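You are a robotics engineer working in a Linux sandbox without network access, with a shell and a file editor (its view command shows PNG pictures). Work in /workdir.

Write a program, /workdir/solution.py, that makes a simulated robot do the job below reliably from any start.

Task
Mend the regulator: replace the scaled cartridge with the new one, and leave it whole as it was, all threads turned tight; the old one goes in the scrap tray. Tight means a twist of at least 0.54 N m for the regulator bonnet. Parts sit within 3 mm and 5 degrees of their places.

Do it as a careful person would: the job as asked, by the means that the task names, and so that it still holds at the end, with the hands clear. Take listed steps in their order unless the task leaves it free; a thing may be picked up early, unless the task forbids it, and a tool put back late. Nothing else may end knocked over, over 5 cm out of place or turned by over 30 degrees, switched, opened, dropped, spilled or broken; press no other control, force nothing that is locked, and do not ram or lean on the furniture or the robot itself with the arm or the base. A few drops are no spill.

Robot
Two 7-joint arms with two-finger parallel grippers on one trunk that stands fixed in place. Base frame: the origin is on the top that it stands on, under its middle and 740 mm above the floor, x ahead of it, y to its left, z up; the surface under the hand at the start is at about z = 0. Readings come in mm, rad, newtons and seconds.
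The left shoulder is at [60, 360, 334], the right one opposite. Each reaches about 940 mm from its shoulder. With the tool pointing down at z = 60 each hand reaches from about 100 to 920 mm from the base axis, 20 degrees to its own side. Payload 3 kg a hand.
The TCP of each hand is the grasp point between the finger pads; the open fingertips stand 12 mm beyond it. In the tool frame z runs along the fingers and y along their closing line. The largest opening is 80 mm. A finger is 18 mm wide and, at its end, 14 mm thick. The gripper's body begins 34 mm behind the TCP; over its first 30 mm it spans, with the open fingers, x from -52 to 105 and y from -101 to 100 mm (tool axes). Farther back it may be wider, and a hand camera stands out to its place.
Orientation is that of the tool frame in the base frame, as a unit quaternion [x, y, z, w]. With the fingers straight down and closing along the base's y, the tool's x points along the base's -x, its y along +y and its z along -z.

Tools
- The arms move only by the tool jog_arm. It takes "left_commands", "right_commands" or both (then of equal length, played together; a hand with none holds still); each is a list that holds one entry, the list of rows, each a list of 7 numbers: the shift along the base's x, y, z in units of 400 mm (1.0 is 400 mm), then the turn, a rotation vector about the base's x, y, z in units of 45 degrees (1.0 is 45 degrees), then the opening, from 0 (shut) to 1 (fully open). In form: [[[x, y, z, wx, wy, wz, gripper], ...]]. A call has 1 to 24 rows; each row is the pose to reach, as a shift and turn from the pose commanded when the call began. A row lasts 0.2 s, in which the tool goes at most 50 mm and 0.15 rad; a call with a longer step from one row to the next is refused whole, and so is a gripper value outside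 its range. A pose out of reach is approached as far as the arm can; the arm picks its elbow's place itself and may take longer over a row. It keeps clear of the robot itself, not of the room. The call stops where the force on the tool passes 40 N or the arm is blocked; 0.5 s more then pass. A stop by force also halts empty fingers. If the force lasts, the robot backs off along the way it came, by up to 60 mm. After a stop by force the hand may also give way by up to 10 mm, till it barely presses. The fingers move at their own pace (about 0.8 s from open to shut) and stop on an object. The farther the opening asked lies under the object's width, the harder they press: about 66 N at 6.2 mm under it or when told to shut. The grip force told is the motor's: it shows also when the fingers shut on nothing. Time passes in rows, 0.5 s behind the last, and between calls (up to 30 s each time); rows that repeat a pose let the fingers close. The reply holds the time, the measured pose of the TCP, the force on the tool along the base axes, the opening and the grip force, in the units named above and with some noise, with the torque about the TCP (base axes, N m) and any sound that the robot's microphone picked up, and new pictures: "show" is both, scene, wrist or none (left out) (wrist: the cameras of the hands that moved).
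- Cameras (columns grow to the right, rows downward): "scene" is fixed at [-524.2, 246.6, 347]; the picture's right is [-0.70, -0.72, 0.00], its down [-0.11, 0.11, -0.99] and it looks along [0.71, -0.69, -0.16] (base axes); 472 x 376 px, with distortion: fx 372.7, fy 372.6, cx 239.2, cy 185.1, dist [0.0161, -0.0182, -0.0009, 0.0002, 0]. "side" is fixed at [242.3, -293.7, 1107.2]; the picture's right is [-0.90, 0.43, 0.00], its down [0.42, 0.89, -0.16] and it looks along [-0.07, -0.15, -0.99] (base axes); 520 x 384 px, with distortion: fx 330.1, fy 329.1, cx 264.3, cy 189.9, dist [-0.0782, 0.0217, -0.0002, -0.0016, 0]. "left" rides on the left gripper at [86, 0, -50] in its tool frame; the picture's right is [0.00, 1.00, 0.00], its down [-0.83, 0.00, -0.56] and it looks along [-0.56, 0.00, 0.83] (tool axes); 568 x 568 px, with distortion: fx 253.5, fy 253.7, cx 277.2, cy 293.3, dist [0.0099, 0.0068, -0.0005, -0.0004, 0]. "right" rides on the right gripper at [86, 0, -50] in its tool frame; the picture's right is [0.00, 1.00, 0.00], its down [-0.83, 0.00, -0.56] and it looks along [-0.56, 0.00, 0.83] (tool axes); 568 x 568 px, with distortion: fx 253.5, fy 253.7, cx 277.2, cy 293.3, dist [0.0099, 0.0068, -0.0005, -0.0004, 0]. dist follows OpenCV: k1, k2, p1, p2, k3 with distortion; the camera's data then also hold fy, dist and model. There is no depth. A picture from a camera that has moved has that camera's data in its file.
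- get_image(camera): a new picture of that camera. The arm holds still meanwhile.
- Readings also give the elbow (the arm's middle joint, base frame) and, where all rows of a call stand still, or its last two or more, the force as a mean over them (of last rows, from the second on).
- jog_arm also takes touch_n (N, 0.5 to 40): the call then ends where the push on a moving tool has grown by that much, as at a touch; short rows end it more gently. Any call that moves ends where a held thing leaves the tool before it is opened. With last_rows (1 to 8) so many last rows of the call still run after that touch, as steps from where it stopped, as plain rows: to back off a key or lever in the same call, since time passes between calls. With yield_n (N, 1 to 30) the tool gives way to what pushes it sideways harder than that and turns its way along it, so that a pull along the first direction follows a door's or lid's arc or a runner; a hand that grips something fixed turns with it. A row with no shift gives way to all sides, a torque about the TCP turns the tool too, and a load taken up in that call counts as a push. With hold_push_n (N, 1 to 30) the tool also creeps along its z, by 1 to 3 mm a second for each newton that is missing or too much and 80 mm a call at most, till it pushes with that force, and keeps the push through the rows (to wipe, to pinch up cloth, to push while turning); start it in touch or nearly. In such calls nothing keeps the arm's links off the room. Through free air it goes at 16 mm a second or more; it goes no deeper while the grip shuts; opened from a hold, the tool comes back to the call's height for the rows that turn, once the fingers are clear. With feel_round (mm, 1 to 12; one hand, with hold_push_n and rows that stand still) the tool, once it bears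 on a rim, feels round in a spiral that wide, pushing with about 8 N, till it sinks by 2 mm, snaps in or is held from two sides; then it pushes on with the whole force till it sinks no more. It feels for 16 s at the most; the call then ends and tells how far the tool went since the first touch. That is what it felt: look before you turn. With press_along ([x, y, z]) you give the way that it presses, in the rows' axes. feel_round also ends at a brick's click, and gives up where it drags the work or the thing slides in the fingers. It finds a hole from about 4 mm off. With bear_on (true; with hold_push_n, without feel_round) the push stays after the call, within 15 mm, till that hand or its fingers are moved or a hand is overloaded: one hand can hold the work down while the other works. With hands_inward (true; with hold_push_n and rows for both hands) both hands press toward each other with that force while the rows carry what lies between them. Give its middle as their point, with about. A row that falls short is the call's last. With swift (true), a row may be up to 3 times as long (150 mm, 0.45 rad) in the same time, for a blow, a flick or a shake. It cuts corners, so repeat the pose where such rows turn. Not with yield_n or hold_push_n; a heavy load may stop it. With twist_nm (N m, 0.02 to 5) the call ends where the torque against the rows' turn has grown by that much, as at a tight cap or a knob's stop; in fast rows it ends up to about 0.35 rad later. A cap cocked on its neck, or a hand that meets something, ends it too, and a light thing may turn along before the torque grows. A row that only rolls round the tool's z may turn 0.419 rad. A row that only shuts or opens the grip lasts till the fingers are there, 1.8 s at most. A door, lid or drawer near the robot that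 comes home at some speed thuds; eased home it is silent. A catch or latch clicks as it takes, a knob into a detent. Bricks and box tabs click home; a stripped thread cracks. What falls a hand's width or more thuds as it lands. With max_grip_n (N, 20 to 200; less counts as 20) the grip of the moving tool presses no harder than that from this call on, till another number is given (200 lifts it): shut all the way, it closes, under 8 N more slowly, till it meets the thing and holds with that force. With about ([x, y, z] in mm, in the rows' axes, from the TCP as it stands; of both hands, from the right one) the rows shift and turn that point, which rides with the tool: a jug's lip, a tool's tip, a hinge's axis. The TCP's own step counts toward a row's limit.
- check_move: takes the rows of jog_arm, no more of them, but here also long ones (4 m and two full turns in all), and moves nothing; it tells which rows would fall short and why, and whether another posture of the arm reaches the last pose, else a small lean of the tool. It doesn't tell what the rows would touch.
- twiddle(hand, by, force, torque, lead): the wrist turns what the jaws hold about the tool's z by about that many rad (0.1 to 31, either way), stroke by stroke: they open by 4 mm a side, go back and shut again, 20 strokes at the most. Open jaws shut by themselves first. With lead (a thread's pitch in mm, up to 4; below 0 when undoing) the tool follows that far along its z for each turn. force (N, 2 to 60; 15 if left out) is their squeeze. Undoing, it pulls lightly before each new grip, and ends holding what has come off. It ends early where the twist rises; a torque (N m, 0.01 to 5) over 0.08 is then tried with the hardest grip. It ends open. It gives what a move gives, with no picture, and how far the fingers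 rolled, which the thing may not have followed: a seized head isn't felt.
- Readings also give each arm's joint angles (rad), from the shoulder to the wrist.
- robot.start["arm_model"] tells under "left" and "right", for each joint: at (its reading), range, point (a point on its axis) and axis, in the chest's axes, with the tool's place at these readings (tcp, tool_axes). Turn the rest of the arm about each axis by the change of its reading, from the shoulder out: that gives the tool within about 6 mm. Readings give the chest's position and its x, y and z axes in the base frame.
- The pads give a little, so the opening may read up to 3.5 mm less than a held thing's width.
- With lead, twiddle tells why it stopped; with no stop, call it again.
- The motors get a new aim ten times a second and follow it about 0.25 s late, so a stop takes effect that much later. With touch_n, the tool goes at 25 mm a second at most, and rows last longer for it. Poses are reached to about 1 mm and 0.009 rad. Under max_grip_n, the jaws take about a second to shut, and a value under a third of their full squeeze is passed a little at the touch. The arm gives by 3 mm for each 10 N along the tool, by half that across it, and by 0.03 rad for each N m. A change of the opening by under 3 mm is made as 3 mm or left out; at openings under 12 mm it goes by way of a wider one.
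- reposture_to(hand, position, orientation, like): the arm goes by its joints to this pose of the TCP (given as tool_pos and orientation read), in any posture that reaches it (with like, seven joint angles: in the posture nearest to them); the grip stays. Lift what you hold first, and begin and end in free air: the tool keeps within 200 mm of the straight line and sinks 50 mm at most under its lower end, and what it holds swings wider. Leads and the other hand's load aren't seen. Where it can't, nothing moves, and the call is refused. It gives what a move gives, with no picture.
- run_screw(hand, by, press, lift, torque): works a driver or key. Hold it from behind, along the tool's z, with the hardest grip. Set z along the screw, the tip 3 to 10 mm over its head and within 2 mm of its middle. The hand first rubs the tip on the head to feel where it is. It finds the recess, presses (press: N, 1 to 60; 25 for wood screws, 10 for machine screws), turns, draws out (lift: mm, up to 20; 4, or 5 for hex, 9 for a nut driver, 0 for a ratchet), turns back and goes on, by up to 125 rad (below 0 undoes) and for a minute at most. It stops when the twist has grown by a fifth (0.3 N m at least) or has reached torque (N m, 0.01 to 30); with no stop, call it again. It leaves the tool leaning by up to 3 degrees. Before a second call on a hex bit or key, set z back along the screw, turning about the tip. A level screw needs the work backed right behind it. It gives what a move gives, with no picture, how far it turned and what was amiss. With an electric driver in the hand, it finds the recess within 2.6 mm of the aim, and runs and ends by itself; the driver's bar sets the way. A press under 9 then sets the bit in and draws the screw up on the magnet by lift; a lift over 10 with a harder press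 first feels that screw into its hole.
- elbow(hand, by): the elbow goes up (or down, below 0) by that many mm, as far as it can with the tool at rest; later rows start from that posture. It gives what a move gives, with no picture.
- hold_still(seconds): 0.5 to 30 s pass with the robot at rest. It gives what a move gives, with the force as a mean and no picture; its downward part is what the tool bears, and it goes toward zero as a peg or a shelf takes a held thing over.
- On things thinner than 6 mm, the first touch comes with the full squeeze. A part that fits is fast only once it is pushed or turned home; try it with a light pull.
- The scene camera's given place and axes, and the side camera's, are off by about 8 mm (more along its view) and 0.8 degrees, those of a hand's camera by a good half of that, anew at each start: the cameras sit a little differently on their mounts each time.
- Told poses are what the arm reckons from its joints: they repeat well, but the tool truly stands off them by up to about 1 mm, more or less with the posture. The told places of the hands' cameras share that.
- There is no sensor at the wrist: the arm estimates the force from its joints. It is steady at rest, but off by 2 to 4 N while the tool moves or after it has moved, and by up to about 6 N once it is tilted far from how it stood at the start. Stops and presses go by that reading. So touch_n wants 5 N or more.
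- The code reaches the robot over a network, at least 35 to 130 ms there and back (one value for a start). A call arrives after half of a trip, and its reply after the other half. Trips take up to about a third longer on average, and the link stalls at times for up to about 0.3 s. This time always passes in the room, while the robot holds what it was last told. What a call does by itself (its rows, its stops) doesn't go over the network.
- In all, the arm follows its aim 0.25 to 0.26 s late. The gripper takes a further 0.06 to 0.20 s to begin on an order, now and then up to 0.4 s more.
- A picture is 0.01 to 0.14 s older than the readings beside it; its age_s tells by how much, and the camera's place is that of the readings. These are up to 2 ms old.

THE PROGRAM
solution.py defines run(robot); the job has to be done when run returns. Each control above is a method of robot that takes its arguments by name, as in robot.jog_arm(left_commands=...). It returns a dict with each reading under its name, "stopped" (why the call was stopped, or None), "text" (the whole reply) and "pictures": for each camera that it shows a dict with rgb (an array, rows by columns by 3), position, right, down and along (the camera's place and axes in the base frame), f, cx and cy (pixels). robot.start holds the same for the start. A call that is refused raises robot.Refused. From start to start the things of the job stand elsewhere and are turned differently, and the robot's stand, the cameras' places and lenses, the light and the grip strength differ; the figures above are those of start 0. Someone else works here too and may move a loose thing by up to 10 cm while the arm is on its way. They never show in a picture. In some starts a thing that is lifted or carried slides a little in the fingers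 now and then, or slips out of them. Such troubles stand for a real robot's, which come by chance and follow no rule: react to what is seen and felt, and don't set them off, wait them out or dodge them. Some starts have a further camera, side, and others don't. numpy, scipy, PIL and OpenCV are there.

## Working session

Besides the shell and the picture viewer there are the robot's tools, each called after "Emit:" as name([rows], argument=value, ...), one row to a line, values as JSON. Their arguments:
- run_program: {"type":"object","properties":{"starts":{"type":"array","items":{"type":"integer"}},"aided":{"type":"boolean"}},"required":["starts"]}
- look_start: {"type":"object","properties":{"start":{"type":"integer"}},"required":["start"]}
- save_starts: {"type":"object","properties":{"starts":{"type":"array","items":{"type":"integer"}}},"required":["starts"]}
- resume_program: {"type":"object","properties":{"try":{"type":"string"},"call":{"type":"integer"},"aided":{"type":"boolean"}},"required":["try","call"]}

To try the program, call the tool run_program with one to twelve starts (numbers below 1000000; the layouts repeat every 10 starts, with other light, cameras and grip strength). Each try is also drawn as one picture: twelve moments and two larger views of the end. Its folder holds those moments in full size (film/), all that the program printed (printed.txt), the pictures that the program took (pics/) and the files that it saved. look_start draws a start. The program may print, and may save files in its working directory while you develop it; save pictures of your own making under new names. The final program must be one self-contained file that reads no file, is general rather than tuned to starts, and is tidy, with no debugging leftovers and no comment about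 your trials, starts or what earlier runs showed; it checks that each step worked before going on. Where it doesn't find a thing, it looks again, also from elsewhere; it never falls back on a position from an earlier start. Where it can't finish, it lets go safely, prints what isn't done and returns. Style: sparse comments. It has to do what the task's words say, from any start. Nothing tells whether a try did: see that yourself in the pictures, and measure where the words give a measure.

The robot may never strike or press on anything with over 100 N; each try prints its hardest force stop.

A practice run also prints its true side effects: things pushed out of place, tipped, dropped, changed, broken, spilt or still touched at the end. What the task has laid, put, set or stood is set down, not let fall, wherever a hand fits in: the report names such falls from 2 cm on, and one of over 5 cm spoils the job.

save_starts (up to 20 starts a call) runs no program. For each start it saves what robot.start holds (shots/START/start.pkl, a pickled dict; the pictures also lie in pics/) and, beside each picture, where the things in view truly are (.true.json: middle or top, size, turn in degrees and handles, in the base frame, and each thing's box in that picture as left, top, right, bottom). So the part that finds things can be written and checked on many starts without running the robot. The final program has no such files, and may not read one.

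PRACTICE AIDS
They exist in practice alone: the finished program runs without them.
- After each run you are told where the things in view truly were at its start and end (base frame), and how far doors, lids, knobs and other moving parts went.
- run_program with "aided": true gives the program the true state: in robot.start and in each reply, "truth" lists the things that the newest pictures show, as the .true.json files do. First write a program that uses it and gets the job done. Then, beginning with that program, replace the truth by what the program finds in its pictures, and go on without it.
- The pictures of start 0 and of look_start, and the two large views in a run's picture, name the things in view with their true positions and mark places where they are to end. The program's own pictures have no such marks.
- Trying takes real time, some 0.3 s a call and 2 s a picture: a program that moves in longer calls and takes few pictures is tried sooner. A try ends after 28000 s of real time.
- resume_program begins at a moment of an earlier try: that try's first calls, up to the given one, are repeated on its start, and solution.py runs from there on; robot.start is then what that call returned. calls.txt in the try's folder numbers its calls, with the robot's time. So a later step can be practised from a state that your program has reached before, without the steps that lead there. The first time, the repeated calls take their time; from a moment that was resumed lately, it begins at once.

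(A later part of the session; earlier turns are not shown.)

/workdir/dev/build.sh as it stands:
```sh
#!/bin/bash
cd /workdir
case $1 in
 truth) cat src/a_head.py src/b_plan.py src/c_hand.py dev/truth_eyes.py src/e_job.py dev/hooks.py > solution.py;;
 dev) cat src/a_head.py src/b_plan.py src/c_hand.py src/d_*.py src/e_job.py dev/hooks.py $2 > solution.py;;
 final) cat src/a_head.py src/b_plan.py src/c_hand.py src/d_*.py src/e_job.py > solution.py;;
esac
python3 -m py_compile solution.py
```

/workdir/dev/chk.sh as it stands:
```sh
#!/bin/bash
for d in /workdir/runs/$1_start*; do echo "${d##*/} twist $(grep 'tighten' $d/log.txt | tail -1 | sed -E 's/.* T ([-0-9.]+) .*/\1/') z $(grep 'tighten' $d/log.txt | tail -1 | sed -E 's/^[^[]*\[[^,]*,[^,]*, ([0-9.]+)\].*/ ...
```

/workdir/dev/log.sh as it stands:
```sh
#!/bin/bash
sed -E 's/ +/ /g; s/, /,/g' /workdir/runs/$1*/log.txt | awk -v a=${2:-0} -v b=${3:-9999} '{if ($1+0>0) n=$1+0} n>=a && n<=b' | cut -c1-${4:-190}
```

```bash
cd /workdir; dev/log.sh 046_start244 150 300 170 | grep -v 'travel' | cut -c1-160; dev/chk.sh 046
```

```text
152 take_spring_out>recall>find PIC p31 
 # find_part spring 0.14 [ 205.31 -437.38 4.19 0. ]
 # find_part spring 0.00 None
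!! 152 TROUBLE the spring is not to be seen
 # station l [ 201.31 -152.38 18. ] yaw 6.48 lean -0.30 sweep 0.0 room 13
 # station l [272. 88. 215.] yaw -1.28 lean 1.48 sweep 0.0 room 90
 # station r [ 201.31 -152.38 18. ] yaw 0.00 lean -0.30 sweep 0.0 room -inf
 # station l [ 199.79 -152.68 17.67] yaw 3.34 lean 0.70 sweep 0.0 room -17
 # station r [ 199.79 -152.68 17.67] yaw 3.34 lean 0.70 sweep 0.0 room -13107
 # station l [ 201.26 -152.39 17.99] yaw 3.34 lean 0.50 sweep 0.0 room -10
 # station r [ 201.26 -152.39 17.99] yaw 3.34 lean 0.50 sweep 0.0 room 3
 # station r [272. 88. 215.] yaw 1.41 lean -1.28 sweep 0.0 room 52
153 pty_bonnet>fetch>lift>pick>approach>open l t536 cpu5.2 [431.2,150.9,400.0] y-179.9 F [-2.6,-1.2,-1.0] T -0.26 g 57.8 
158 empty_bonnet>fetch>lift>pick>approach PIC p32 
 # find_part bonnet 0.72 [ 203.31 -152.38 3.4 -0.21]
 # find_part bonnet 0.15 [ 257.31 -152.38 4.09 -0.21]
 # trace [ 204.05 -151.84 3.38] 0.56
159 lift>pick>approach>descend>go l t552 [203.9,-151.9,83.6] y13.1 F [0.0,-0.4,2.1] T -0.23 g 57.8 
160 empty_bonnet>fetch>lift>pick>approach PIC p33 
 # find_part bonnet 0.50 [ 203.05 -153.84 3.38 -0.21]
 # find_part bonnet 0.12 [ 260.05 -127.84 3.13 -0.21]
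 # trace [ 203.55 -151.83 3.37] 0.47
161 lift>pick>approach>descend>go l t555 [203.5,-151.5,66.0] y13.1 F [-1.3,-1.5,2.1] T -0.15 g 57.8 
162 fetch>lift>pick>approach>feel l t560 [203.5,-152.4,21.8] y13.1 F [-1.4,-0.8,2.1] T -0.17 g 57.8 
163 fetch>lift>pick>approach>feel l t562 [203.5,-151.8,17.8] y13.1 F [0.0,-0.5,0.6] T -0.25 g 57.8 
164 empty_bonnet>fetch>lift>pick>grip l t563 [203.5,-151.8,17.8] y13.1 F [0.0,-0.6,0.7] T -0.24 g 33.8 
165 empty_bonnet>fetch>lift>pick l t565 [196.8,-151.5,42.9] y13.1 F [0.4,-1.6,-2.3] T -0.08 g 33.8 
166 fetch>lift>pick>rise>go l t567 [197.0,-151.6,214.5] y13.2 F [-1.0,-1.6,-2.9] T -0.05 g 33.8 
 # station l [272. 88. 72.] yaw 0.62 lean 0.77 sweep 0.0 room 64
 # station l [272. 88. 72.] yaw 0.62 lean -0.30 sweep 0.0 room 38
171 empty_bonnet>descend>go l t581 [271.6,87.6,72.2] y35.4 F [1.0,-1.8,-1.8] T -0.15 g 33.8 
172 empty_bonnet>descend>go l t584 [272.1,87.3,72.6] y35.3 F [0.2,-0.3,-2.2] T -0.36 g 33.8 
173 empty_bonnet>rise>go l t586 [271.7,88.3,215.4] y35.2 F [2.6,-1.4,-4.3] T -0.21 g 33.8 
 # station r [432. 328. 18.] yaw 1.61 lean -0.30 sweep 0.0 room 59
 # station l [432. 328. 18.] yaw -4.68 lean -0.30 sweep 0.0 room 49
179 empty_bonnet>park PIC p34 
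180 empty_bonnet>park>set_down>feel l t603 [431.9,328.0,41.7] y91.9 F [0.0,-0.6,-0.1] T -0.24 g 33.8 
181 empty_bonnet>park>set_down>feel l t609 [431.9,327.9,24.7] y92.0 F [-0.6,-0.8,1.6] T -0.09 g 34.0 
182 empty_bonnet>park>set_down>feel l t612 [431.6,328.2,17.7] y92.0 F [-2.3,-1.7,2.3] T -0.07 g 34.0 STOP
183 empty_bonnet>park>set_down>release>open l t614 [431.7,328.2,17.6] y92.0 F [-1.4,-1.5,2.3] T -0.04 g 58.0 
184 empty_bonnet>park>rise>go l t616 [431.3,327.9,215.0] y92.0 F [0.1,0.6,0.1] T -0.07 g 58.0 
 # station l [142. 88. 400.] yaw 0.00 lean 0.00 sweep 0.0 room 77
188 take_spring_out>recall>find PIC p35 
 # find_part spring 0.40 [328. 130. 0. 1.57]
 # find_part spring 0.00 None
 # station l [273. 130. 250.] yaw 0.00 lean 0.00 sweep 0.0 room 37
190 take_spring_out>recall>find PIC p36 
 # station l [328. 75. 250.] yaw 1.57 lean 0.00 sweep 0.0 room 73
193 take_spring_out>recall>find PIC p37 
 # find_part spring 0.78 [331. 131. 0. 1.57]
 # find_part new cartridge 0.00 None
 # find_part new cartridge 0.00 None
 # find_part bonnet 0.73 [441.6 326.25 4.71 -0.21]
 # find_part bonnet 0.00 None
 # station l [ 301.31 -149.38 91.5 ] yaw 0.31 lean 0.00 sweep 0.0 room 86
 # station l [ 168. -616. 58.] yaw 0.00 lean 0.00 sweep 0.0 room -inf
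 # station l [ 152.18 -635.35 58. ] yaw 0.00 lean 0.00 sweep 0.0 room -inf
 # station l [ 183.82 -596.65 58. ] yaw 0.00 lean 0.00 sweep 0.0 room -inf
 # station l [ 158.71 -608.4 58. ] yaw 0.00 lean 0.00 sweep 0.0 room -inf
 # station l [ 177.29 -623.6 58. ] yaw 0.00 lean 0.00 sweep 0.0 room -inf
 # station r [ 301.31 -149.38 91.5 ] yaw 3.25 lean 0.00 sweep 0.0 room 37
 # station r [ 168. -616. 58.] yaw 0.70 lean 0.00 sweep 0.0 room 16
 # station r [ 152.18 -635.35 58. ] yaw 0.38 lean 0.00 sweep 0.0 room 26
194 scrap_old>fetch>lift>pick>approach>open r t640 cpu9.2 [270.7,-687.8,440.1] y154.1 F [-1.0,-0.1,0.5] T 0.02 g 38.1 
202 lift>pick>approach>descend>go r t659 [301.2,-149.2,114.3] y-173.5 F [-1.1,-0.3,0.9] T 0.04 g 38.1 
203 fetch>lift>pick>approach>feel r t662 [301.4,-149.6,92.1] y-173.6 F [-0.7,0.7,1.0] T 0.08 g 38.1 
204 scrap_old>fetch>lift>pick>grip r t664 [301.3,-149.4,90.9] y-173.7 F [-0.7,0.9,0.5] T 0.07 g 14.7 
205 scrap_old>fetch>lift>pick r t668 [302.0,-149.5,131.3] y-173.6 F [-1.6,0.6,-0.7] T -0.11 g 14.7 
206 fetch>lift>pick>rise>go r t670 [301.2,-149.5,215.6] y-173.6 F [-1.0,-0.5,-0.8] T -0.03 g 14.7 
212 scrap_old PIC p38 
 # see_tray None [ 168. -616. 2.58]
213 scrap_old>set_down>feel r t685 [152.5,-635.1,81.5] y21.6 F [-0.8,-0.2,-0.5] T 0.14 g 14.7 
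214 scrap_old>set_down>feel r t690 [152.1,-635.3,63.4] y21.6 F [-2.2,0.8,0.2] T 0.19 g 15.1 
215 scrap_old>set_down>feel r t694 [152.4,-635.6,56.7] y21.6 F [-1.6,0.9,0.1] T 0.15 g 15.1 STOP
216 scrap_old>set_down>release>open r t696 [152.4,-635.6,56.7] y21.6 F [-1.4,1.0,0.1] T 0.14 g 39.1 
217 scrap_old>rise>go r t698 [152.3,-634.8,214.5] y21.6 F [-0.7,1.4,-0.3] T -0.06 g 39.1 
 # station l [ 382. -281. 53.5] yaw 2.43 lean 0.00 sweep 0.0 room 49
 # station l [ 301.31 -149.38 91.5 ] yaw 2.46 lean 0.00 sweep 0.0 room 87
218 fit>fetch>lift>pick>approach>open l t701 cpu1.2 [270.9,688.4,439.8] y-86.1 F [0.3,-0.6,-1.0] T -0.21 g 38.2 
227 fit_new>fit>fetch>lift>pick>approach PIC p39 
 # find_part new cartridge 0.88 [ 381. -281. 0. 1.57]
 # find_part new cartridge 0.23 [ 332. -217. 0. 1.57]
 # trace [ 381.99 -281.39 -0.15] 0.87
228 lift>pick>approach>descend>go l t722 [381.5,-281.4,93.5] y139.5 F [0.5,-0.8,1.3] T -0.28 g 38.2 
229 fit_new>fit>fetch>lift>pick>approach PIC p40 
 # find_part new cartridge 0.77 [ 383.99 -282.39 0. 1.57]
 # find_part new cartridge 0.29 [ 348.99 -244.39 0. 1.57]
 # trace [ 381.99 -281.87 -0.5 ] 0.78
230 lift>pick>approach>descend>go l t724 [382.0,-282.0,76.0] y139.5 F [0.5,-1.4,1.4] T -0.18 g 38.2 
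231 fetch>lift>pick>approach>feel l t728 [382.0,-281.9,53.9] y139.5 F [-0.4,-1.6,2.3] T -0.23 g 38.2 
232 fit_new>fit>fetch>lift>pick>grip l t729 [381.9,-281.9,54.0] y139.5 F [-0.6,-1.4,2.6] T -0.23 g 14.7 
233 fit_new>fit>fetch>lift>pick l t731 [382.2,-281.8,78.3] y139.5 F [0.0,-1.8,-2.3] T -0.39 g 14.7 
234 fetch>lift>pick>rise>go l t733 [381.8,-281.6,215.2] y139.5 F [-1.0,-2.8,0.1] T -0.25 g 14.7 
237 fit_new>fit>descend>go l t739 [301.3,-149.7,143.3] y141.0 F [-0.6,-2.3,0.6] T 0.0 g 14.7 
238 fit_new>fit>go l t740 [301.4,-149.7,143.4] y141.0 F [-0.5,-2.5,0.5] T -0.01 g 14.7 
239 fit_new>fit>feel l t745 [301.8,-149.6,123.9] y141.0 F [-0.4,-0.5,6.5] T -0.01 g 14.7 
240 fit_new>fit>feel l t751 [301.7,-150.4,108.9] y141.1 F [-3.1,4.2,21.8] T -0.14 g 14.7 
241 fit_new>fit>feel l t756 [301.8,-149.9,97.9] y141.1 F [-2.6,6.5,24.5] T 0.05 g 14.7 
242 fit_new>fit>feel l t761 [301.7,-149.9,92.1] y141.1 F [-3.4,8.2,25.4] T -0.11 g 14.7 
243 fit_new>fit>feel l t764 [301.7,-149.8,92.1] y141.2 F [0.7,-0.9,2.1] T 0.05 g 14.7 STOP
244 fit_new>fit>release>open l t765 [300.8,-149.4,92.2] y141.2 F [0.7,-1.8,1.1] T -0.04 g 38.7 
245 fit_new>fit>rise>go l t767 [301.0,-149.0,214.7] y141.2 F [-0.8,-0.9,0.7] T -0.11 g 38.7 
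 # station l [ 301.31 -149.38 106. ] yaw 2.44 lean 0.00 sweep 0.0 room 88
246 fit_new>check_home>probe l t769 [301.2,-149.1,214.9] y141.2 F [-0.9,-1.8,0.2] T -0.09 g 0.0 
248 fit_new>check_home>probe>descend>go l t774 [301.0,-149.4,147.8] y140.2 F [0.2,-1.5,2.0] T -0.13 g 0.0 
249 fit_new>check_home>probe>feel l t779 [301.6,-149.8,121.5] y140.2 F [-0.9,-1.9,2.6] T 0.04 g 0.0 
250 fit_new>check_home>probe>feel l t784 [301.6,-149.9,106.6] y140.2 F [0.3,-1.6,4.2] T -0.25 g 0.0 
251 fit_new>check_home>probe>feel l t785 [301.4,-149.8,106.6] y140.1 F [-1.6,-1.3,0.8] T -0.14 g 0.0 STOP
252 fit_new>check_home>probe>rise>go l t787 [300.9,-149.6,215.2] y140.1 F [0.0,-1.1,-0.2] T -0.26 g 0.0 
 # station l [331. 131. 33.] yaw 2.32 lean 0.00 sweep 0.0 room 45
 # station l [ 301.31 -149.38 111. ] yaw 2.55 lean 0.00 sweep 0.0 room 86
253 fit>fetch>lift>pick>approach>open l t790 cpu1.3 [301.1,-149.2,214.9] y139.8 F [-1.6,-1.9,-1.2] T -0.27 g 47.9 
257 fit_spring>fit>fetch>lift>pick>approach PIC p41 
 # find_part spring 0.85 [330. 134. 0. 1.57]
 # trace [329.89 132.41 0.04] 1.00
258 lift>pick>approach>descend>go l t802 [330.1,132.1,79.7] y133.2 F [1.0,-0.8,2.3] T -0.05 g 47.9 
259 fit_spring>fit>fetch>lift>pick>approach PIC p42 
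 # find_part spring 1.00 [328.89 132.41 0. 1.57]
 # trace [330.45 132.01 -0.02] 1.00
260 lift>pick>approach>descend>go l t804 [330.4,132.1,62.0] y133.2 F [-0.2,-1.9,3.0] T -0.07 g 47.9 
261 fetch>lift>pick>approach>feel l t808 [330.8,132.0,33.0] y133.2 F [0.4,-1.9,1.6] T -0.05 g 47.9 
262 fit_spring>fit>fetch>lift>pick>grip l t810 [330.8,132.1,33.0] y133.2 F [0.5,-1.6,1.4] T -0.05 g 24.8 
263 fit_spring>fit>fetch>lift>pick l t812 [330.4,132.2,58.2] y133.2 F [-0.4,-0.4,-2.2] T -0.16 g 24.8 
264 fetch>lift>pick>rise>go l t814 [329.9,132.4,214.8] y133.2 F [-0.4,-2.2,0.1] T -0.27 g 24.8 
267 fit_spring>fit>descend>go l t821 [301.5,-149.4,140.9] y146.0 F [-1.1,-1.1,2.0] T 0.09 g 24.8 
268 fit_spring>fit>go l t822 [301.5,-149.4,140.9] y146.0 F [-0.9,-1.1,1.9] T 0.09 g 24.8 
269 fit_spring>fit>feel l t827 [301.8,-149.3,118.9] y146.0 F [0.0,-2.3,1.8] T -0.18 g 24.8 
270 fit_spring>fit>feel l t832 [301.9,-149.4,111.6] y146.0 F [-2.3,-1.3,2.2] T -0.09 g 24.8 STOP
271 fit_spring>fit>release>open l t833 [301.9,-149.4,111.6] y146.0 F [-2.2,-1.8,1.6] T -0.08 g 48.8 
272 fit_spring>fit>rise>go l t835 [301.1,-148.8,214.8] y146.0 F [0.3,-2.1,-0.3] T -0.2 g 48.8 
 # station l [ 301.31 -149.38 132. ] yaw 2.56 lean 0.00 sweep 0.0 room 78
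273 fit_spring>check_home>probe l t837 [301.1,-148.8,214.4] y146.0 F [0.1,-2.2,-0.3] T -0.19 g 0.0 
275 fit_spring>check_home>probe>descend>go l t841 [301.5,-149.7,174.1] y147.0 F [0.2,-1.1,2.9] T -0.24 g 0.0 
276 fit_spring>check_home>probe>feel l t846 [301.2,-149.8,147.6] y147.0 F [-1.3,-1.7,3.0] T -0.21 g 0.0 
277 fit_spring>check_home>probe>feel l t851 [301.5,-150.3,132.5] y147.0 F [0.0,-1.3,7.0] T -0.03 g 0.0 
278 fit_spring>check_home>probe>feel l t853 [301.3,-150.1,132.5] y147.0 F [-0.7,-2.8,3.1] T -0.15 g 0.0 STOP
279 fit_spring>check_home>probe>rise>go l t854 [301.0,-149.4,215.5] y147.0 F [-0.3,-1.2,-0.7] T -0.1 g 0.0 
 # station l [431.6 328.25 18. ] yaw 7.89 lean -0.30 sweep 0.0 room 49
 # station l [ 301.31 -149.38 127. ] yaw 1.17 lean 1.48 sweep 0.0 room 45
280 fit>fetch>lift>pick>approach>open l t858 cpu1.8 [301.1,-149.5,215.2] y147.0 F [-0.3,-1.2,-0.9] T -0.09 g 57.8 
285 screw_on>fit>fetch>lift>pick>approach PIC p43 
 # find_part bonnet 0.88 [442.6 329.25 4.75 -0.21]
 # trace [443.4 329.95 4.75] 0.84
286 lift>pick>approach>descend>go l t874 [443.4,329.6,83.5] y91.9 F [-0.2,-0.9,3.3] T 0.02 g 57.8 
287 screw_on>fit>fetch>lift>pick>approach PIC p44 
 # find_part bonnet 0.59 [443.4 327.95 4.75 -0.21]
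 # trace [443.38 329.92 4.75] 0.66
288 lift>pick>approach>descend>go l t876 [443.1,330.0,65.8] y92.6 F [0.1,-1.6,2.4] T -0.16 g 57.8 
289 fetch>lift>pick>approach>feel l t881 [443.2,329.9,22.3] y92.6 F [-1.6,-1.9,2.3] T -0.27 g 57.8 
290 fetch>lift>pick>approach>feel l t883 [443.6,329.5,18.0] y92.6 F [0.8,-0.8,1.5] T -0.01 g 57.8 
291 screw_on>fit>fetch>lift>pick>grip l t884 [443.6,329.5,17.7] y92.6 F [0.6,-2.2,3.0] T -0.06 g 33.8 
292 screw_on>fit>fetch>lift>pick l t886 [443.3,329.5,42.4] y92.4 F [-0.5,-0.4,-2.6] T -0.1 g 33.8 
293 fetch>lift>pick>rise>go l t888 [443.2,329.6,214.8] y92.5 F [-0.4,-1.5,-3.1] T -0.1 g 33.8 
297 screw_on>fit>descend>go l t898 [301.1,-149.9,160.2] y66.5 F [0.4,0.1,0.9] T -0.14 g 33.8 
298 screw_on>fit>go l t899 [301.1,-150.0,160.3] y66.5 F [0.5,0.2,1.1] T -0.15 g 33.8 
299 screw_on>fit>feel l t904 [301.7,-149.4,138.3] y66.5 F [1.6,-0.6,-0.7] T -0.54 g 34.0 
300 screw_on>fit>feel l t909 [301.4,-149.7,126.7] y66.6 F [2.9,0.4,0.8] T -0.58 g 34.0 STOP
046_start244 twist 0.76 z 121.0 springprobe 132.5 | 20 fingers did not find the spring;91 spring is not to be seen;152 spring is not to be seen;
```

```bash
cd /workdir; cp -r src /tmp/src_047; dev/build.sh final; cp solution.py /tmp/final_047.py; awk 'length>130' solution.py | wc -l; wc solution.py; grep -n 'open(\|pickle\|truth\|print(' solution.py; python3 -m pyflakes solution.py 2>&1 | head; diff /tmp/final_042.py solution.py
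```

```text
0
 1747 10630 89257 solution.py
532:    def open(self, opening):
539:        self.open(self.gap + PLAY)
546:            self.open(opening)
1327:        hand.open(grasp.opening)
1339:                hand.open(hand.opening + 8)
1546:        hand.open(BONNET.width + PLAY)
1612:                hand.open(BONNET.width + PLAY)
1615:        hand.open(BONNET.width + PLAY)
1743:            print(f'Stopped, as {trouble}. Not done: ' + '; '.join(name for name, _, _ in steps) + '.')
python3.13: No module named pyflakes
20c20
< LIGHT, BUMP, FIRM = 6.0, 13.0, 32.0
---
> LIGHT, BUMP, FIRM = 6.0, 13.0, 36.0
1483,1485c1483
<     def park(self, hand, takers=None):
<         """Puts the held part on the mat, the way it was when picked up."""
<         part, stance = hand.part, hand.grasp.stance
---
>     def free_places(self, hands, z):
1487c1485
<         for xy in self.bench.spots(takers or [hand]):
---
>         for xy in self.bench.spots(hands):
1491,1492c1489,1495
<             raise Trouble(f'no free place for the {part.name}')
<         positions = [at(xy, max(stance.z, 17)) for xy in spots]
---
>             raise Trouble('there is no free place on the bench')
>         return [at(xy, z) for xy in spots]
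> 
>     def park(self, hand, takers=None):
>         """Puts the held part on the mat, the way it was when picked up."""
>         part, stance = hand.part, hand.grasp.stance
>         positions = self.free_places(takers or [hand], max(stance.z, 17))
1630a1634,1647
>     def empty_bonnet(self):
>         """Tips the bonnet low over the mat, so that a spring in it slides out."""
>         self.recall(BONNET)
>         hand, _ = self.fetch(BONNET, self.free_places(self.hands, HOVER)[:1], [])
>         leans, low = (hand.grasp.lean, 0.4 * hand.grasp.lean + 0.6 * hand.grasp.final), BONNET.hold + 16
>         tipped = self.best_station(hand, self.free_places([hand], low), [], leans[1])
>         self.tried_spots.append(tipped.xy)
>         self.visit(hand, self.station(hand, at(tipped.xy, low), [], tipped.yaw, leans[0], near=tipped.q))
>         for lean in leans:
>             self.descend(hand, at(tipped.xy, low), down(tipped.yaw, lean), [])
>         self.bench.lose(SPRING, tipped.xy)
>         self.rise(hand)
>         self.park(hand)
> 
1708a1726
>         resorts = [('look for the spring in the bonnet', self.empty_bonnet, 16)]
1716a1735,1736
>             elif SPRING in self.bench.missing and resorts:
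>                 steps.insert(0, resorts.pop())
```

Emit:
run_program(starts=[260,261,262,263,264,265,266,267,268,269,274,276])

```text
start 260: the program ran to its end; ended at 647 s after 273 calls; force stops 0; side effects: none; picture: runs/047_start260/film.png
truly, at the start (base frame, mm): new cartridge middle [287.0, -401.0, 28.0], turned -56.0 degrees; regulator bonnet middle [251.0, -200.0, 106.0], turned -90.0 degrees; scrap tray top [32.0, -604.0, 4.0], turned -87.0 degrees; leaflet middle [517.0, -283.0, 133.0], turned -71.0 degrees; bonnet spanner middle [238.0, -567.0, 22.0], turned -3.0 degrees; tool rest middle [238.0, -567.0, 10.0], turned -3.0 degrees
truly, at the end (base frame, mm): new cartridge middle [251.0, -200.0, 66.0], turned -51.0 degrees; regulator spring middle [252.0, -201.0, 99.0], turned -23.0 degrees; regulator bonnet middle [251.0, -200.0, 106.0], turned -11.0 degrees; scaled cartridge middle [28.0, -603.0, 32.0], turned 133.0 degrees; scrap tray top [32.0, -604.0, 4.0], turned -87.0 degrees; bonnet spanner middle [238.0, -567.0, 22.0], turned -3.0 degrees

start 261: the program ran to its end; ended at 685 s after 303 calls; force stops 0; side effects: none; picture: runs/047_start261/film.png
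truly, at the start (base frame, mm): new cartridge middle [194.0, -94.0, 28.0], turned -177.0 degrees; regulator bonnet middle [301.0, -150.0, 106.0], turned -90.0 degrees; scrap tray top [115.0, -646.0, 4.0], turned -89.0 degrees; leaflet middle [561.0, -161.0, 133.0], turned -75.0 degrees; bonnet spanner middle [289.0, -384.0, 22.0], turned 15.0 degrees; tool rest middle [289.0, -384.0, 10.0], turned 15.0 degrees
truly, at the end (base frame, mm): new cartridge middle [301.0, -150.0, 66.0], turned 162.0 degrees; regulator bonnet middle [301.0, -150.0, 106.0], turned -37.0 degrees; scaled cartridge middle [120.0, -665.0, 32.0], turned 92.0 degrees; scrap tray top [115.0, -646.0, 4.0], turned -89.0 degrees; inlet strainer middle [166.0, 750.0, 12.0], turned -90.0 degrees

start 262: the program ran to its end; ended at 656 s after 257 calls; force stops 0; side effects: none; picture: runs/047_start262/film.png
truly, at the start (base frame, mm): new cartridge middle [148.0, -189.0, 28.0], turned -4.0 degrees; regulator bonnet middle [301.0, -200.0, 106.0], turned -90.0 degrees; scrap tray top [74.0, -704.0, 4.0], turned -114.0 degrees; leaflet middle [494.0, -120.0, 133.0], turned -80.0 degrees; bonnet spanner middle [220.0, -471.0, 22.0], turned 2.0 degrees; tool rest middle [220.0, -471.0, 10.0], turned 2.0 degrees
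truly, at the end (base frame, mm): new cartridge middle [301.0, -200.0, 66.0], turned 18.0 degrees; regulator bonnet middle [301.0, -200.0, 106.0], turned 19.0 degrees; scaled cartridge middle [72.0, -704.0, 32.0], turned 176.0 degrees; scrap tray top [74.0, -704.0, 4.0], turned -114.0 degrees

start 263: the program ran to its end; ended at 652 s after 275 calls; force stops 0; side effects: none; picture: runs/047_start263/film.png
truly, at the start (base frame, mm): new cartridge middle [165.0, 62.0, 28.0], turned -28.0 degrees; regulator bonnet middle [301.0, 50.0, 106.0], turned -90.0 degrees; scrap tray top [116.0, -109.0, 4.0], turned 89.0 degrees; leaflet middle [583.0, 70.0, 133.0], turned -90.0 degrees; bonnet spanner middle [451.0, -310.0, 22.0], turned 0.0 degrees; tool rest middle [451.0, -310.0, 10.0], turned 0.0 degrees; diaphragm box middle [661.0, 550.0, 30.0], turned -86.0 degrees
truly, at the end (base frame, mm): new cartridge middle [301.0, 50.0, 66.0], turned -45.0 degrees; regulator spring middle [301.0, 49.0, 99.0], turned -138.0 degrees; regulator bonnet middle [301.0, 50.0, 106.0], turned -14.0 degrees; scaled cartridge middle [120.0, -108.0, 32.0], turned -172.0 degrees; scrap tray top [116.0, -109.0, 4.0], turned 89.0 degrees

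start 264: the program ran to its end; ended at 623 s after 241 calls; force stops 0; side effects: none; picture: runs/047_start264/film.png
truly, at the start (base frame, mm): new cartridge middle [382.0, -282.0, 28.0], turned -160.0 degrees; regulator bonnet middle [301.0, -150.0, 106.0], turned -90.0 degrees; leaflet middle [557.0, -92.0, 133.0], turned -82.0 degrees; bonnet spanner middle [320.0, -425.0, 22.0], turned -20.0 degrees; tool rest middle [320.0, -425.0, 10.0], turned -20.0 degrees
truly, at the end (base frame, mm): new cartridge middle [301.0, -150.0, 66.0], turned -160.0 degrees; regulator bonnet middle [301.0, -150.0, 106.0], turned -2.0 degrees; scaled cartridge middle [157.0, -636.0, 32.0], turned 127.0 degrees; scrap tray top [169.0, -615.0, 4.0], turned -129.0 degrees

start 265: the program ran to its end; ended at 647 s after 257 calls; force stops 0; side effects: none; picture: runs/047_start265/film.png
truly, at the start (base frame, mm): new cartridge middle [358.0, -70.0, 28.0], turned 161.0 degrees; regulator bonnet middle [301.0, 150.0, 106.0], turned -90.0 degrees; scrap tray top [73.0, -172.0, 4.0], turned -96.0 degrees; leaflet middle [506.0, 62.0, 133.0], turned -90.0 degrees; bonnet spanner middle [465.0, -234.0, 22.0], turned -20.0 degrees; tool rest middle [465.0, -234.0, 10.0], turned -20.0 degrees
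truly, at the end (base frame, mm): new cartridge middle [301.0, 150.0, 66.0], turned -155.0 degrees; regulator spring middle [302.0, 150.0, 99.0], turned 109.0 degrees; regulator bonnet middle [301.0, 150.0, 106.0], turned -127.0 degrees; scaled cartridge middle [80.0, -149.0, 32.0], turned 95.0 degrees; scrap tray top [73.0, -172.0, 4.0], turned -96.0 degrees

start 266: the program ran to its end; ended at 647 s after 253 calls; force stops 0; side effects: none; picture: runs/047_start266/film.png
truly, at the start (base frame, mm): new cartridge middle [293.0, 193.0, 28.0], turned 113.0 degrees; regulator bonnet middle [201.0, 150.0, 106.0], turned -90.0 degrees; scrap tray top [64.0, -172.0, 4.0], turned -81.0 degrees; leaflet middle [518.0, 69.0, 133.0], turned -91.0 degrees; diaphragm box middle [561.0, 650.0, 30.0], turned -86.0 degrees
truly, at the end (base frame, mm): new cartridge middle [201.0, 151.0, 66.0], turned 96.0 degrees; regulator bonnet middle [201.0, 150.0, 106.0], turned -138.0 degrees; scaled cartridge middle [64.0, -167.0, 32.0], turned 2.0 degrees; scrap tray top [64.0, -172.0, 4.0], turned -81.0 degrees

start 267: the program ran to its end; ended at 615 s after 261 calls; force stops 0; side effects: none; picture: runs/047_start267/film.png
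truly, at the start (base frame, mm): new cartridge middle [246.0, -85.0, 28.0], turned -39.0 degrees; regulator bonnet middle [99.0, -50.0, 106.0], turned 90.0 degrees; scrap tray top [346.0, 278.0, 4.0], turned 72.0 degrees
truly, at the end (base frame, mm): new cartridge middle [99.0, -50.0, 66.0], turned -129.0 degrees; regulator bonnet middle [99.0, -50.0, 106.0], turned 126.0 degrees; scaled cartridge middle [340.0, 257.0, 32.0], turned -84.0 degrees; scrap tray top [346.0, 278.0, 4.0], turned 72.0 degrees

start 268: the program ran to its end; ended at 717 s after 298 calls; force stops 0; side effects: none; picture: runs/047_start268/film.png
truly, at the start (base frame, mm): new cartridge middle [270.0, -399.0, 28.0], turned -41.0 degrees; regulator bonnet middle [251.0, -200.0, 106.0], turned -90.0 degrees; scrap tray top [68.0, -679.0, 4.0], turned -69.0 degrees; leaflet middle [460.0, -60.0, 133.0], turned -69.0 degrees; bonnet spanner middle [302.0, -494.0, 22.0], turned 8.0 degrees; tool rest middle [302.0, -494.0, 10.0], turned 8.0 degrees
truly, at the end (base frame, mm): new cartridge middle [251.0, -200.0, 66.0], turned 58.0 degrees; regulator spring middle [251.0, -200.0, 99.0], turned -99.0 degrees; regulator bonnet middle [251.0, -200.0, 106.0], turned 15.0 degrees; scaled cartridge middle [64.0, -680.0, 32.0], turned 147.0 degrees; scrap tray top [68.0, -679.0, 4.0], turned -69.0 degrees

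start 269: the program ran to its end; ended at 637 s after 257 calls; force stops 0; side effects: none; picture: runs/047_start269/film.png
truly, at the start (base frame, mm): new cartridge middle [266.0, -399.0, 28.0], turned -122.0 degrees; regulator bonnet middle [251.0, -200.0, 106.0], turned -90.0 degrees; scrap tray top [-7.0, -605.0, 4.0], turned -108.0 degrees; leaflet middle [502.0, -213.0, 133.0], turned -97.0 degrees; bonnet spanner middle [225.0, -613.0, 22.0], turned 22.0 degrees; tool rest middle [225.0, -613.0, 10.0], turned 22.0 degrees
truly, at the end (base frame, mm): new cartridge middle [251.0, -200.0, 66.0], turned -158.0 degrees; regulator spring middle [252.0, -199.0, 99.0], turned 128.0 degrees; regulator bonnet middle [251.0, -200.0, 106.0], turned 70.0 degrees; scaled cartridge middle [-4.0, -600.0, 32.0], turned 140.0 degrees; scrap tray top [-7.0, -605.0, 4.0], turned -108.0 degrees; bonnet spanner middle [225.0, -613.0, 22.0], turned 22.0 degrees; tool rest middle [225.0, -613.0, 10.0], turned 22.0 degrees

start 274: the program ran to its end; ended at 621 s after 251 calls; force stops 0; side effects: none; picture: runs/047_start274/film.png
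truly, at the start (base frame, mm): new cartridge middle [382.0, -282.0, 28.0], turned -160.0 degrees; regulator bonnet middle [301.0, -150.0, 106.0], turned -90.0 degrees; scrap tray top [169.0, -615.0, 4.0], turned -129.0 degrees; leaflet middle [557.0, -92.0, 133.0], turned -82.0 degrees; bonnet spanner middle [320.0, -425.0, 22.0], turned -20.0 degrees; tool rest middle [320.0, -425.0, 10.0], turned -20.0 degrees
truly, at the end (base frame, mm): new cartridge middle [301.0, -150.0, 66.0], turned -158.0 degrees; regulator bonnet middle [301.0, -150.0, 106.0], turned 76.0 degrees; scaled cartridge middle [152.0, -635.0, 32.0], turned 101.0 degrees; scrap tray top [169.0, -615.0, 4.0], turned -129.0 degrees

start 276: the program ran to its end; ended at 638 s after 255 calls; force stops 1, the hardest at 41 N; side effects: none; picture: runs/047_start276/film.png
truly, at the start (base frame, mm): new cartridge middle [293.0, 193.0, 28.0], turned 113.0 degrees; regulator bonnet middle [201.0, 150.0, 106.0], turned -90.0 degrees; scrap tray top [64.0, -172.0, 4.0], turned -81.0 degrees; leaflet middle [518.0, 69.0, 133.0], turned -91.0 degrees; diaphragm box middle [561.0, 650.0, 30.0], turned -86.0 degrees
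truly, at the end (base frame, mm): new cartridge middle [201.0, 150.0, 66.0], turned 101.0 degrees; regulator bonnet middle [201.0, 150.0, 106.0], turned -147.0 degrees; scaled cartridge middle [76.0, -170.0, 32.0], turned -7.0 degrees; scrap tray top [64.0, -172.0, 4.0], turned -81.0 degrees
```

```bash
cd /workdir; for d in runs/047_*; do echo "$d printed:$(wc -c < $d/printed.txt) pics:$(grep -c get_image $d/calls.txt)"; done; cmp solution.py runs/047_start276/solution.py && echo same; head -3 runs/047_start261/calls.txt
```

```text
runs/047_start260 printed:0 pics:15
runs/047_start261 printed:0 pics:20
runs/047_start262 printed:0 pics:17
runs/047_start263 printed:0 pics:15
runs/047_start264 printed:0 pics:15
runs/047_start265 printed:0 pics:15
runs/047_start266 printed:0 pics:15
runs/047_start267 printed:0 pics:15
runs/047_start268 printed:0 pics:15
runs/047_start269 printed:0 pics:15
runs/047_start274 printed:0 pics:16
runs/047_start276 printed:0 pics:15
same
1 1.1 s jog_arm
2 3.1 s jog_arm
3 3.1 s get_image
```

View /workdir/runs/047_start276/film.png

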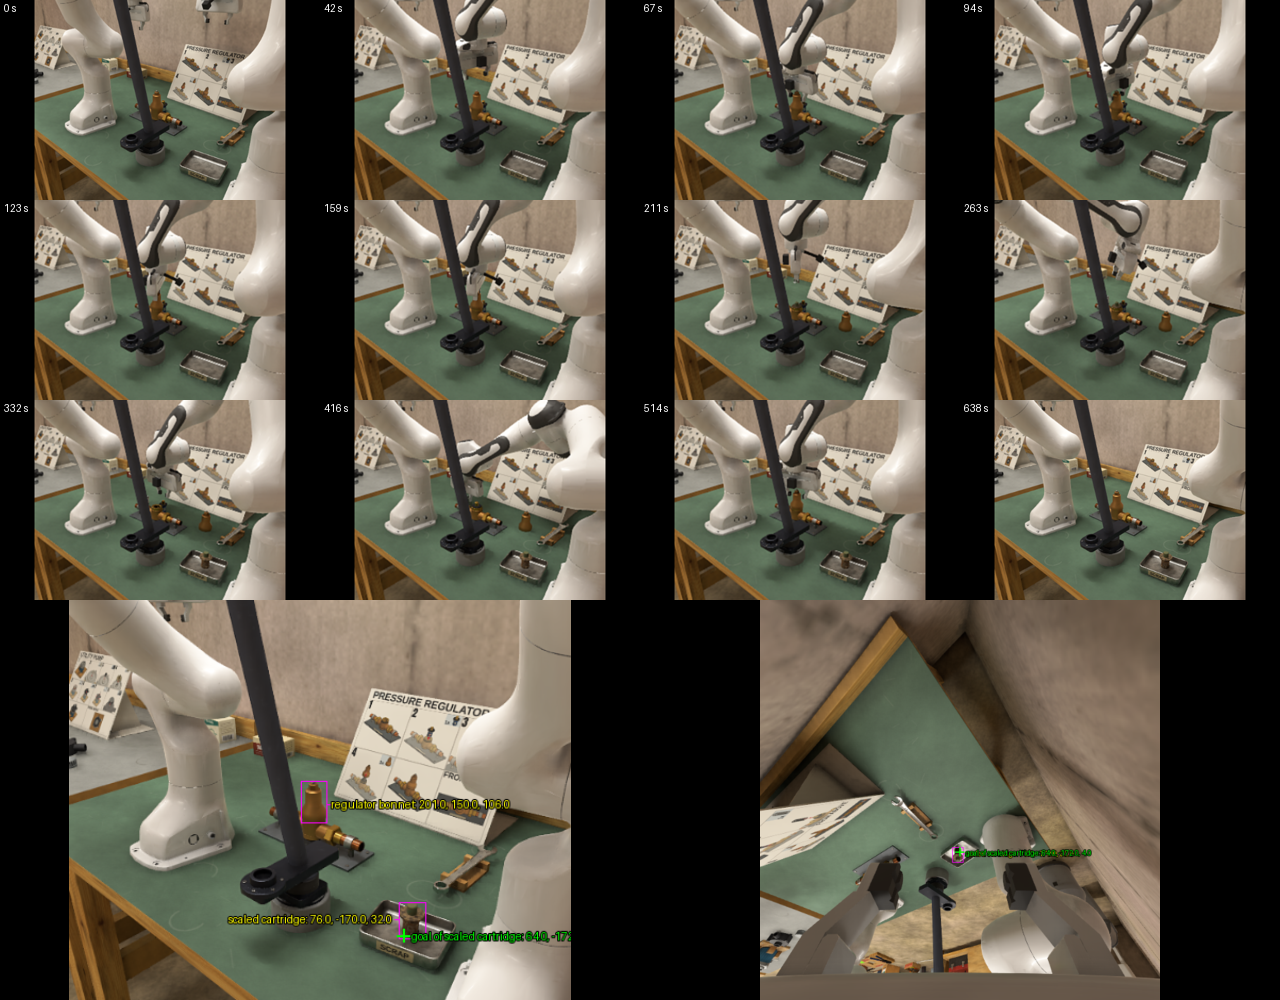

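```bash
cd /workdir; dev/build.sh dev
```

```text
(no output)
```

Emit:
run_program(starts=[280,281,282,283,284,285,286,287,288,289,291,297])

```text
start 280: the program ran to its end; ended at 637 s after 256 calls; force stops 0; side effects: none; picture: runs/048_start280/film.png
truly, at the start (base frame, mm): new cartridge middle [287.0, -401.0, 28.0], turned -56.0 degrees; regulator bonnet middle [251.0, -200.0, 106.0], turned -90.0 degrees; scrap tray top [32.0, -604.0, 4.0], turned -87.0 degrees; leaflet middle [517.0, -283.0, 133.0], turned -71.0 degrees; bonnet spanner middle [238.0, -567.0, 22.0], turned -3.0 degrees; tool rest middle [238.0, -567.0, 10.0], turned -3.0 degrees
truly, at the end (base frame, mm): new cartridge middle [251.0, -200.0, 66.0], turned -48.0 degrees; regulator spring middle [252.0, -200.0, 99.0], turned 0.0 degrees; regulator bonnet middle [251.0, -200.0, 106.0], turned -19.0 degrees; scaled cartridge middle [33.0, -605.0, 32.0], turned 136.0 degrees; scrap tray top [32.0, -604.0, 4.0], turned -87.0 degrees; bonnet spanner middle [238.0, -567.0, 22.0], turned -3.0 degrees
END t637 calls 256 cpu 43

start 281: the program ran to its end; ended at 647 s after 244 calls; force stops 1, the hardest at 42 N; side effects: none; picture: runs/048_start281/film.png
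truly, at the start (base frame, mm): new cartridge middle [194.0, -94.0, 28.0], turned -177.0 degrees; regulator bonnet middle [301.0, -150.0, 106.0], turned -90.0 degrees; scrap tray top [115.0, -646.0, 4.0], turned -89.0 degrees; bonnet spanner middle [289.0, -384.0, 22.0], turned 15.0 degrees; leaflet middle [561.0, -161.0, 133.0], turned -75.0 degrees; tool rest middle [289.0, -384.0, 10.0], turned 15.0 degrees
truly, at the end (base frame, mm): new cartridge middle [301.0, -150.0, 66.0], turned 152.0 degrees; regulator bonnet middle [301.0, -150.0, 106.0], turned -24.0 degrees; scaled cartridge middle [115.0, -671.0, 32.0], turned 111.0 degrees; scrap tray top [115.0, -646.0, 4.0], turned -89.0 degrees; inlet strainer middle [166.0, 750.0, 12.0], turned -90.0 degrees
142 fit_new>fit>feel stopped in row 11 (left hand): the force on the tool passed its limit at 42 N (the readings are from after the stop); the commande
END t647 calls 244 cpu 41

start 282: the program ran to its end; ended at 668 s after 268 calls; force stops 0; side effects: none; picture: runs/048_start282/film.png
truly, at the start (base frame, mm): new cartridge middle [148.0, -189.0, 28.0], turned -4.0 degrees; regulator bonnet middle [301.0, -200.0, 106.0], turned -90.0 degrees; scrap tray top [74.0, -704.0, 4.0], turned -114.0 degrees; leaflet middle [495.0, -120.0, 133.0], turned -80.0 degrees; bonnet spanner middle [221.0, -471.0, 22.0], turned 2.0 degrees; tool rest middle [220.0, -471.0, 10.0], turned 2.0 degrees
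truly, at the end (base frame, mm): new cartridge middle [302.0, -200.0, 66.0], turned 26.0 degrees; regulator bonnet middle [301.0, -200.0, 106.0], turned 7.0 degrees; scaled cartridge middle [76.0, -701.0, 32.0], turned 143.0 degrees; scrap tray top [74.0, -704.0, 4.0], turned -114.0 degrees; stubby screwdriver middle [34.0, 734.0, 54.0], turned 80.0 degrees
END t668 calls 268 cpu 46

start 283: the program ran to its end; ended at 627 s after 253 calls; force stops 0; side effects: none; picture: runs/048_start283/film.png
truly, at the start (base frame, mm): new cartridge middle [165.0, 62.0, 28.0], turned -28.0 degrees; regulator bonnet middle [301.0, 50.0, 106.0], turned -90.0 degrees; scrap tray top [116.0, -109.0, 4.0], turned 89.0 degrees; leaflet middle [583.0, 70.0, 133.0], turned -90.0 degrees; bonnet spanner middle [451.0, -310.0, 22.0], turned 0.0 degrees; tool rest middle [451.0, -310.0, 10.0], turned 0.0 degrees
truly, at the end (base frame, mm): new cartridge middle [301.0, 50.0, 66.0], turned -28.0 degrees; regulator bonnet middle [301.0, 50.0, 106.0], turned -7.0 degrees; scaled cartridge middle [120.0, -112.0, 32.0], turned -37.0 degrees; scrap tray top [116.0, -109.0, 4.0], turned 89.0 degrees
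124 TROUBLE the new cartridge has been moved
END t627 calls 253 cpu 44

start 284: the program ran to its end; ended at 616 s after 248 calls; force stops 1, the hardest at 41 N; side effects: none; picture: runs/048_start284/film.png
truly, at the start (base frame, mm): new cartridge middle [382.0, -282.0, 28.0], turned -160.0 degrees; regulator bonnet middle [301.0, -150.0, 106.0], turned -90.0 degrees; scrap tray top [169.0, -615.0, 4.0], turned -129.0 degrees; leaflet middle [557.0, -92.0, 133.0], turned -82.0 degrees; bonnet spanner middle [320.0, -425.0, 22.0], turned -20.0 degrees; tool rest middle [320.0, -425.0, 10.0], turned -20.0 degrees; scrap tray middle [169.0, -615.0, 13.0], turned -129.0 degrees
truly, at the end (base frame, mm): new cartridge middle [301.0, -150.0, 66.0], turned -160.0 degrees; regulator spring middle [301.0, -151.0, 99.0], turned 9.0 degrees; regulator bonnet middle [301.0, -150.0, 106.0], turned 2.0 degrees; scaled cartridge middle [152.0, -636.0, 32.0], turned 162.0 degrees; scrap tray top [169.0, -615.0, 4.0], turned -129.0 degrees
138 fit_new>fit>feel stopped in row 10 (left hand): the force on the tool passed its limit at 41 N (the readings are from after the stop); the commande
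END t616 calls 248 cpu 42

start 285: the program ran to its end; ended at 635 s after 238 calls; force stops 0; side effects: none; picture: runs/048_start285/film.png
truly, at the start (base frame, mm): new cartridge middle [358.0, -69.0, 28.0], turned 161.0 degrees; regulator bonnet middle [301.0, 150.0, 106.0], turned -90.0 degrees; scrap tray top [73.0, -172.0, 4.0], turned -96.0 degrees; leaflet middle [506.0, 63.0, 133.0], turned -90.0 degrees; bonnet spanner middle [465.0, -234.0, 22.0], turned -20.0 degrees; tool rest middle [465.0, -234.0, 10.0], turned -20.0 degrees; diaphragm box middle [661.0, 650.0, 30.0], turned -86.0 degrees
truly, at the end (base frame, mm): new cartridge middle [301.0, 151.0, 66.0], turned 175.0 degrees; regulator bonnet middle [301.0, 150.0, 106.0], turned -120.0 degrees; scaled cartridge middle [85.0, -179.0, 32.0], turned 3.0 degrees; scrap tray top [73.0, -172.0, 4.0], turned -96.0 degrees
END t634 calls 238 cpu 52

start 286: the program ran to its end; ended at 647 s after 256 calls; force stops 0; side effects: none; picture: runs/048_start286/film.png
truly, at the start (base frame, mm): new cartridge middle [293.0, 193.0, 28.0], turned 113.0 degrees; regulator bonnet middle [201.0, 150.0, 106.0], turned -90.0 degrees; scrap tray top [64.0, -172.0, 4.0], turned -81.0 degrees; leaflet middle [518.0, 69.0, 133.0], turned -91.0 degrees
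truly, at the end (base frame, mm): new cartridge middle [201.0, 150.0, 66.0], turned 101.0 degrees; regulator bonnet middle [201.0, 150.0, 106.0], turned 33.0 degrees; scaled cartridge middle [60.0, -151.0, 32.0], turned 38.0 degrees; scrap tray top [64.0, -172.0, 4.0], turned -81.0 degrees
END t646 calls 256 cpu 55

start 287: the program ran to its end; ended at 616 s after 263 calls; force stops 0; side effects: none; picture: runs/048_start287/film.png
truly, at the start (base frame, mm): new cartridge middle [246.0, -85.0, 28.0], turned -39.0 degrees; regulator bonnet middle [99.0, -50.0, 106.0], turned 90.0 degrees; scrap tray top [346.0, 278.0, 4.0], turned 72.0 degrees
truly, at the end (base frame, mm): new cartridge middle [99.0, -50.0, 66.0], turned -121.0 degrees; regulator bonnet middle [99.0, -50.0, 106.0], turned 140.0 degrees; scrap tray top [346.0, 278.0, 4.0], turned 72.0 degrees
END t616 calls 263 cpu 43

start 288: the program ran to its end; ended at 618 s after 241 calls; force stops 1, the hardest at 40 N; side effects: none; picture: runs/048_start288/film.png
truly, at the start (base frame, mm): new cartridge middle [270.0, -399.0, 28.0], turned -41.0 degrees; regulator bonnet middle [251.0, -200.0, 106.0], turned -90.0 degrees; scrap tray top [68.0, -679.0, 4.0], turned -69.0 degrees; leaflet middle [460.0, -60.0, 133.0], turned -69.0 degrees; bonnet spanner middle [302.0, -494.0, 22.0], turned 8.0 degrees; tool rest middle [302.0, -494.0, 10.0], turned 8.0 degrees
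truly, at the end (base frame, mm): new cartridge middle [251.0, -200.0, 66.0], turned -80.0 degrees; regulator spring middle [251.0, -200.0, 99.0], turned -149.0 degrees; regulator bonnet middle [251.0, -200.0, 106.0], turned -30.0 degrees; scaled cartridge middle [68.0, -677.0, 32.0], turned 151.0 degrees; scrap tray top [68.0, -679.0, 4.0], turned -69.0 degrees
135 fit_new>fit>feel stopped in row 9 (left hand): the force on the tool passed its limit at 40 N (the readings are from after the stop); the commanded
END t618 calls 241 cpu 44

start 289: the program ran to its end; ended at 668 s after 269 calls; force stops 0; side effects: none; picture: runs/048_start289/film.png
truly, at the start (base frame, mm): new cartridge middle [266.0, -399.0, 28.0], turned -122.0 degrees; regulator bonnet middle [251.0, -200.0, 106.0], turned -90.0 degrees; scrap tray top [-7.0, -605.0, 4.0], turned -108.0 degrees; leaflet middle [502.0, -213.0, 133.0], turned -97.0 degrees; bonnet spanner middle [225.0, -613.0, 22.0], turned 22.0 degrees; tool rest middle [225.0, -613.0, 10.0], turned 22.0 degrees
truly, at the end (base frame, mm): new cartridge middle [251.0, -200.0, 66.0], turned -162.0 degrees; regulator spring middle [252.0, -200.0, 99.0], turned 121.0 degrees; regulator bonnet middle [251.0, -200.0, 106.0], turned 148.0 degrees; scaled cartridge middle [-1.0, -604.0, 32.0], turned 129.0 degrees; scrap tray top [-7.0, -605.0, 4.0], turned -108.0 degrees; bonnet spanner middle [225.0, -613.0, 22.0], turned 22.0 degrees; tool rest middle [225.0, -613.0, 10.0], turned 22.0 degrees
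END t668 calls 269 cpu 43

start 291: the program ran to its end; ended at 1343 s after 577 calls; force stops 0; side effects: none; picture: runs/048_start291/film.png
truly, at the start (base frame, mm): new cartridge middle [194.0, -94.0, 28.0], turned -177.0 degrees; regulator bonnet middle [301.0, -150.0, 106.0], turned -90.0 degrees; scrap tray top [115.0, -646.0, 4.0], turned -89.0 degrees; leaflet middle [561.0, -161.0, 133.0], turned -75.0 degrees; bonnet spanner middle [289.0, -384.0, 22.0], turned 15.0 degrees; tool rest middle [289.0, -384.0, 10.0], turned 15.0 degrees
truly, at the end (base frame, mm): new cartridge middle [301.0, -150.0, 66.0], turned 155.0 degrees; regulator bonnet middle [301.0, -150.0, 106.0], turned -71.0 degrees; scaled cartridge middle [120.0, -645.0, 22.0], turned 131.0 degrees; scrap tray top [115.0, -646.0, 4.0], turned -89.0 degrees
264 TROUBLE the old cartridge has been moved
271 TROUBLE the old cartridge is out of clear reach
370 ew_on>fit>fetch>lift>pick stopped in row 2 (left hand): the held thing left the tool; the commanded pose is now the measured one
371 TROUBLE the bonnet did not come up
492 TROUBLE the bonnet does not go in
END t1343 calls 577 cpu 197

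start 297: the program ran to its end; ended at 668 s after 282 calls; force stops 0; side effects: none; picture: runs/048_start297/film.png
truly, at the start (base frame, mm): new cartridge middle [246.0, -85.0, 28.0], turned -39.0 degrees; regulator bonnet middle [99.0, -50.0, 106.0], turned 90.0 degrees; scrap tray top [346.0, 278.0, 4.0], turned 72.0 degrees; scrap tray middle [346.0, 278.0, 13.0], turned 72.0 degrees
truly, at the end (base frame, mm): new cartridge middle [99.0, -50.0, 66.0], turned -138.0 degrees; regulator bonnet middle [99.0, -50.0, 106.0], turned 141.0 degrees; scaled cartridge middle [344.0, 259.0, 32.0], turned -55.0 degrees; scrap tray top [346.0, 278.0, 4.0], turned 72.0 degrees
136 fit_new>fit>visit>travel REFUSED it found no way there; nothing moved
139 fit_new>fit>visit>travel REFUSED it found no way there; nothing moved
END t668 calls 280 cpu 46
```

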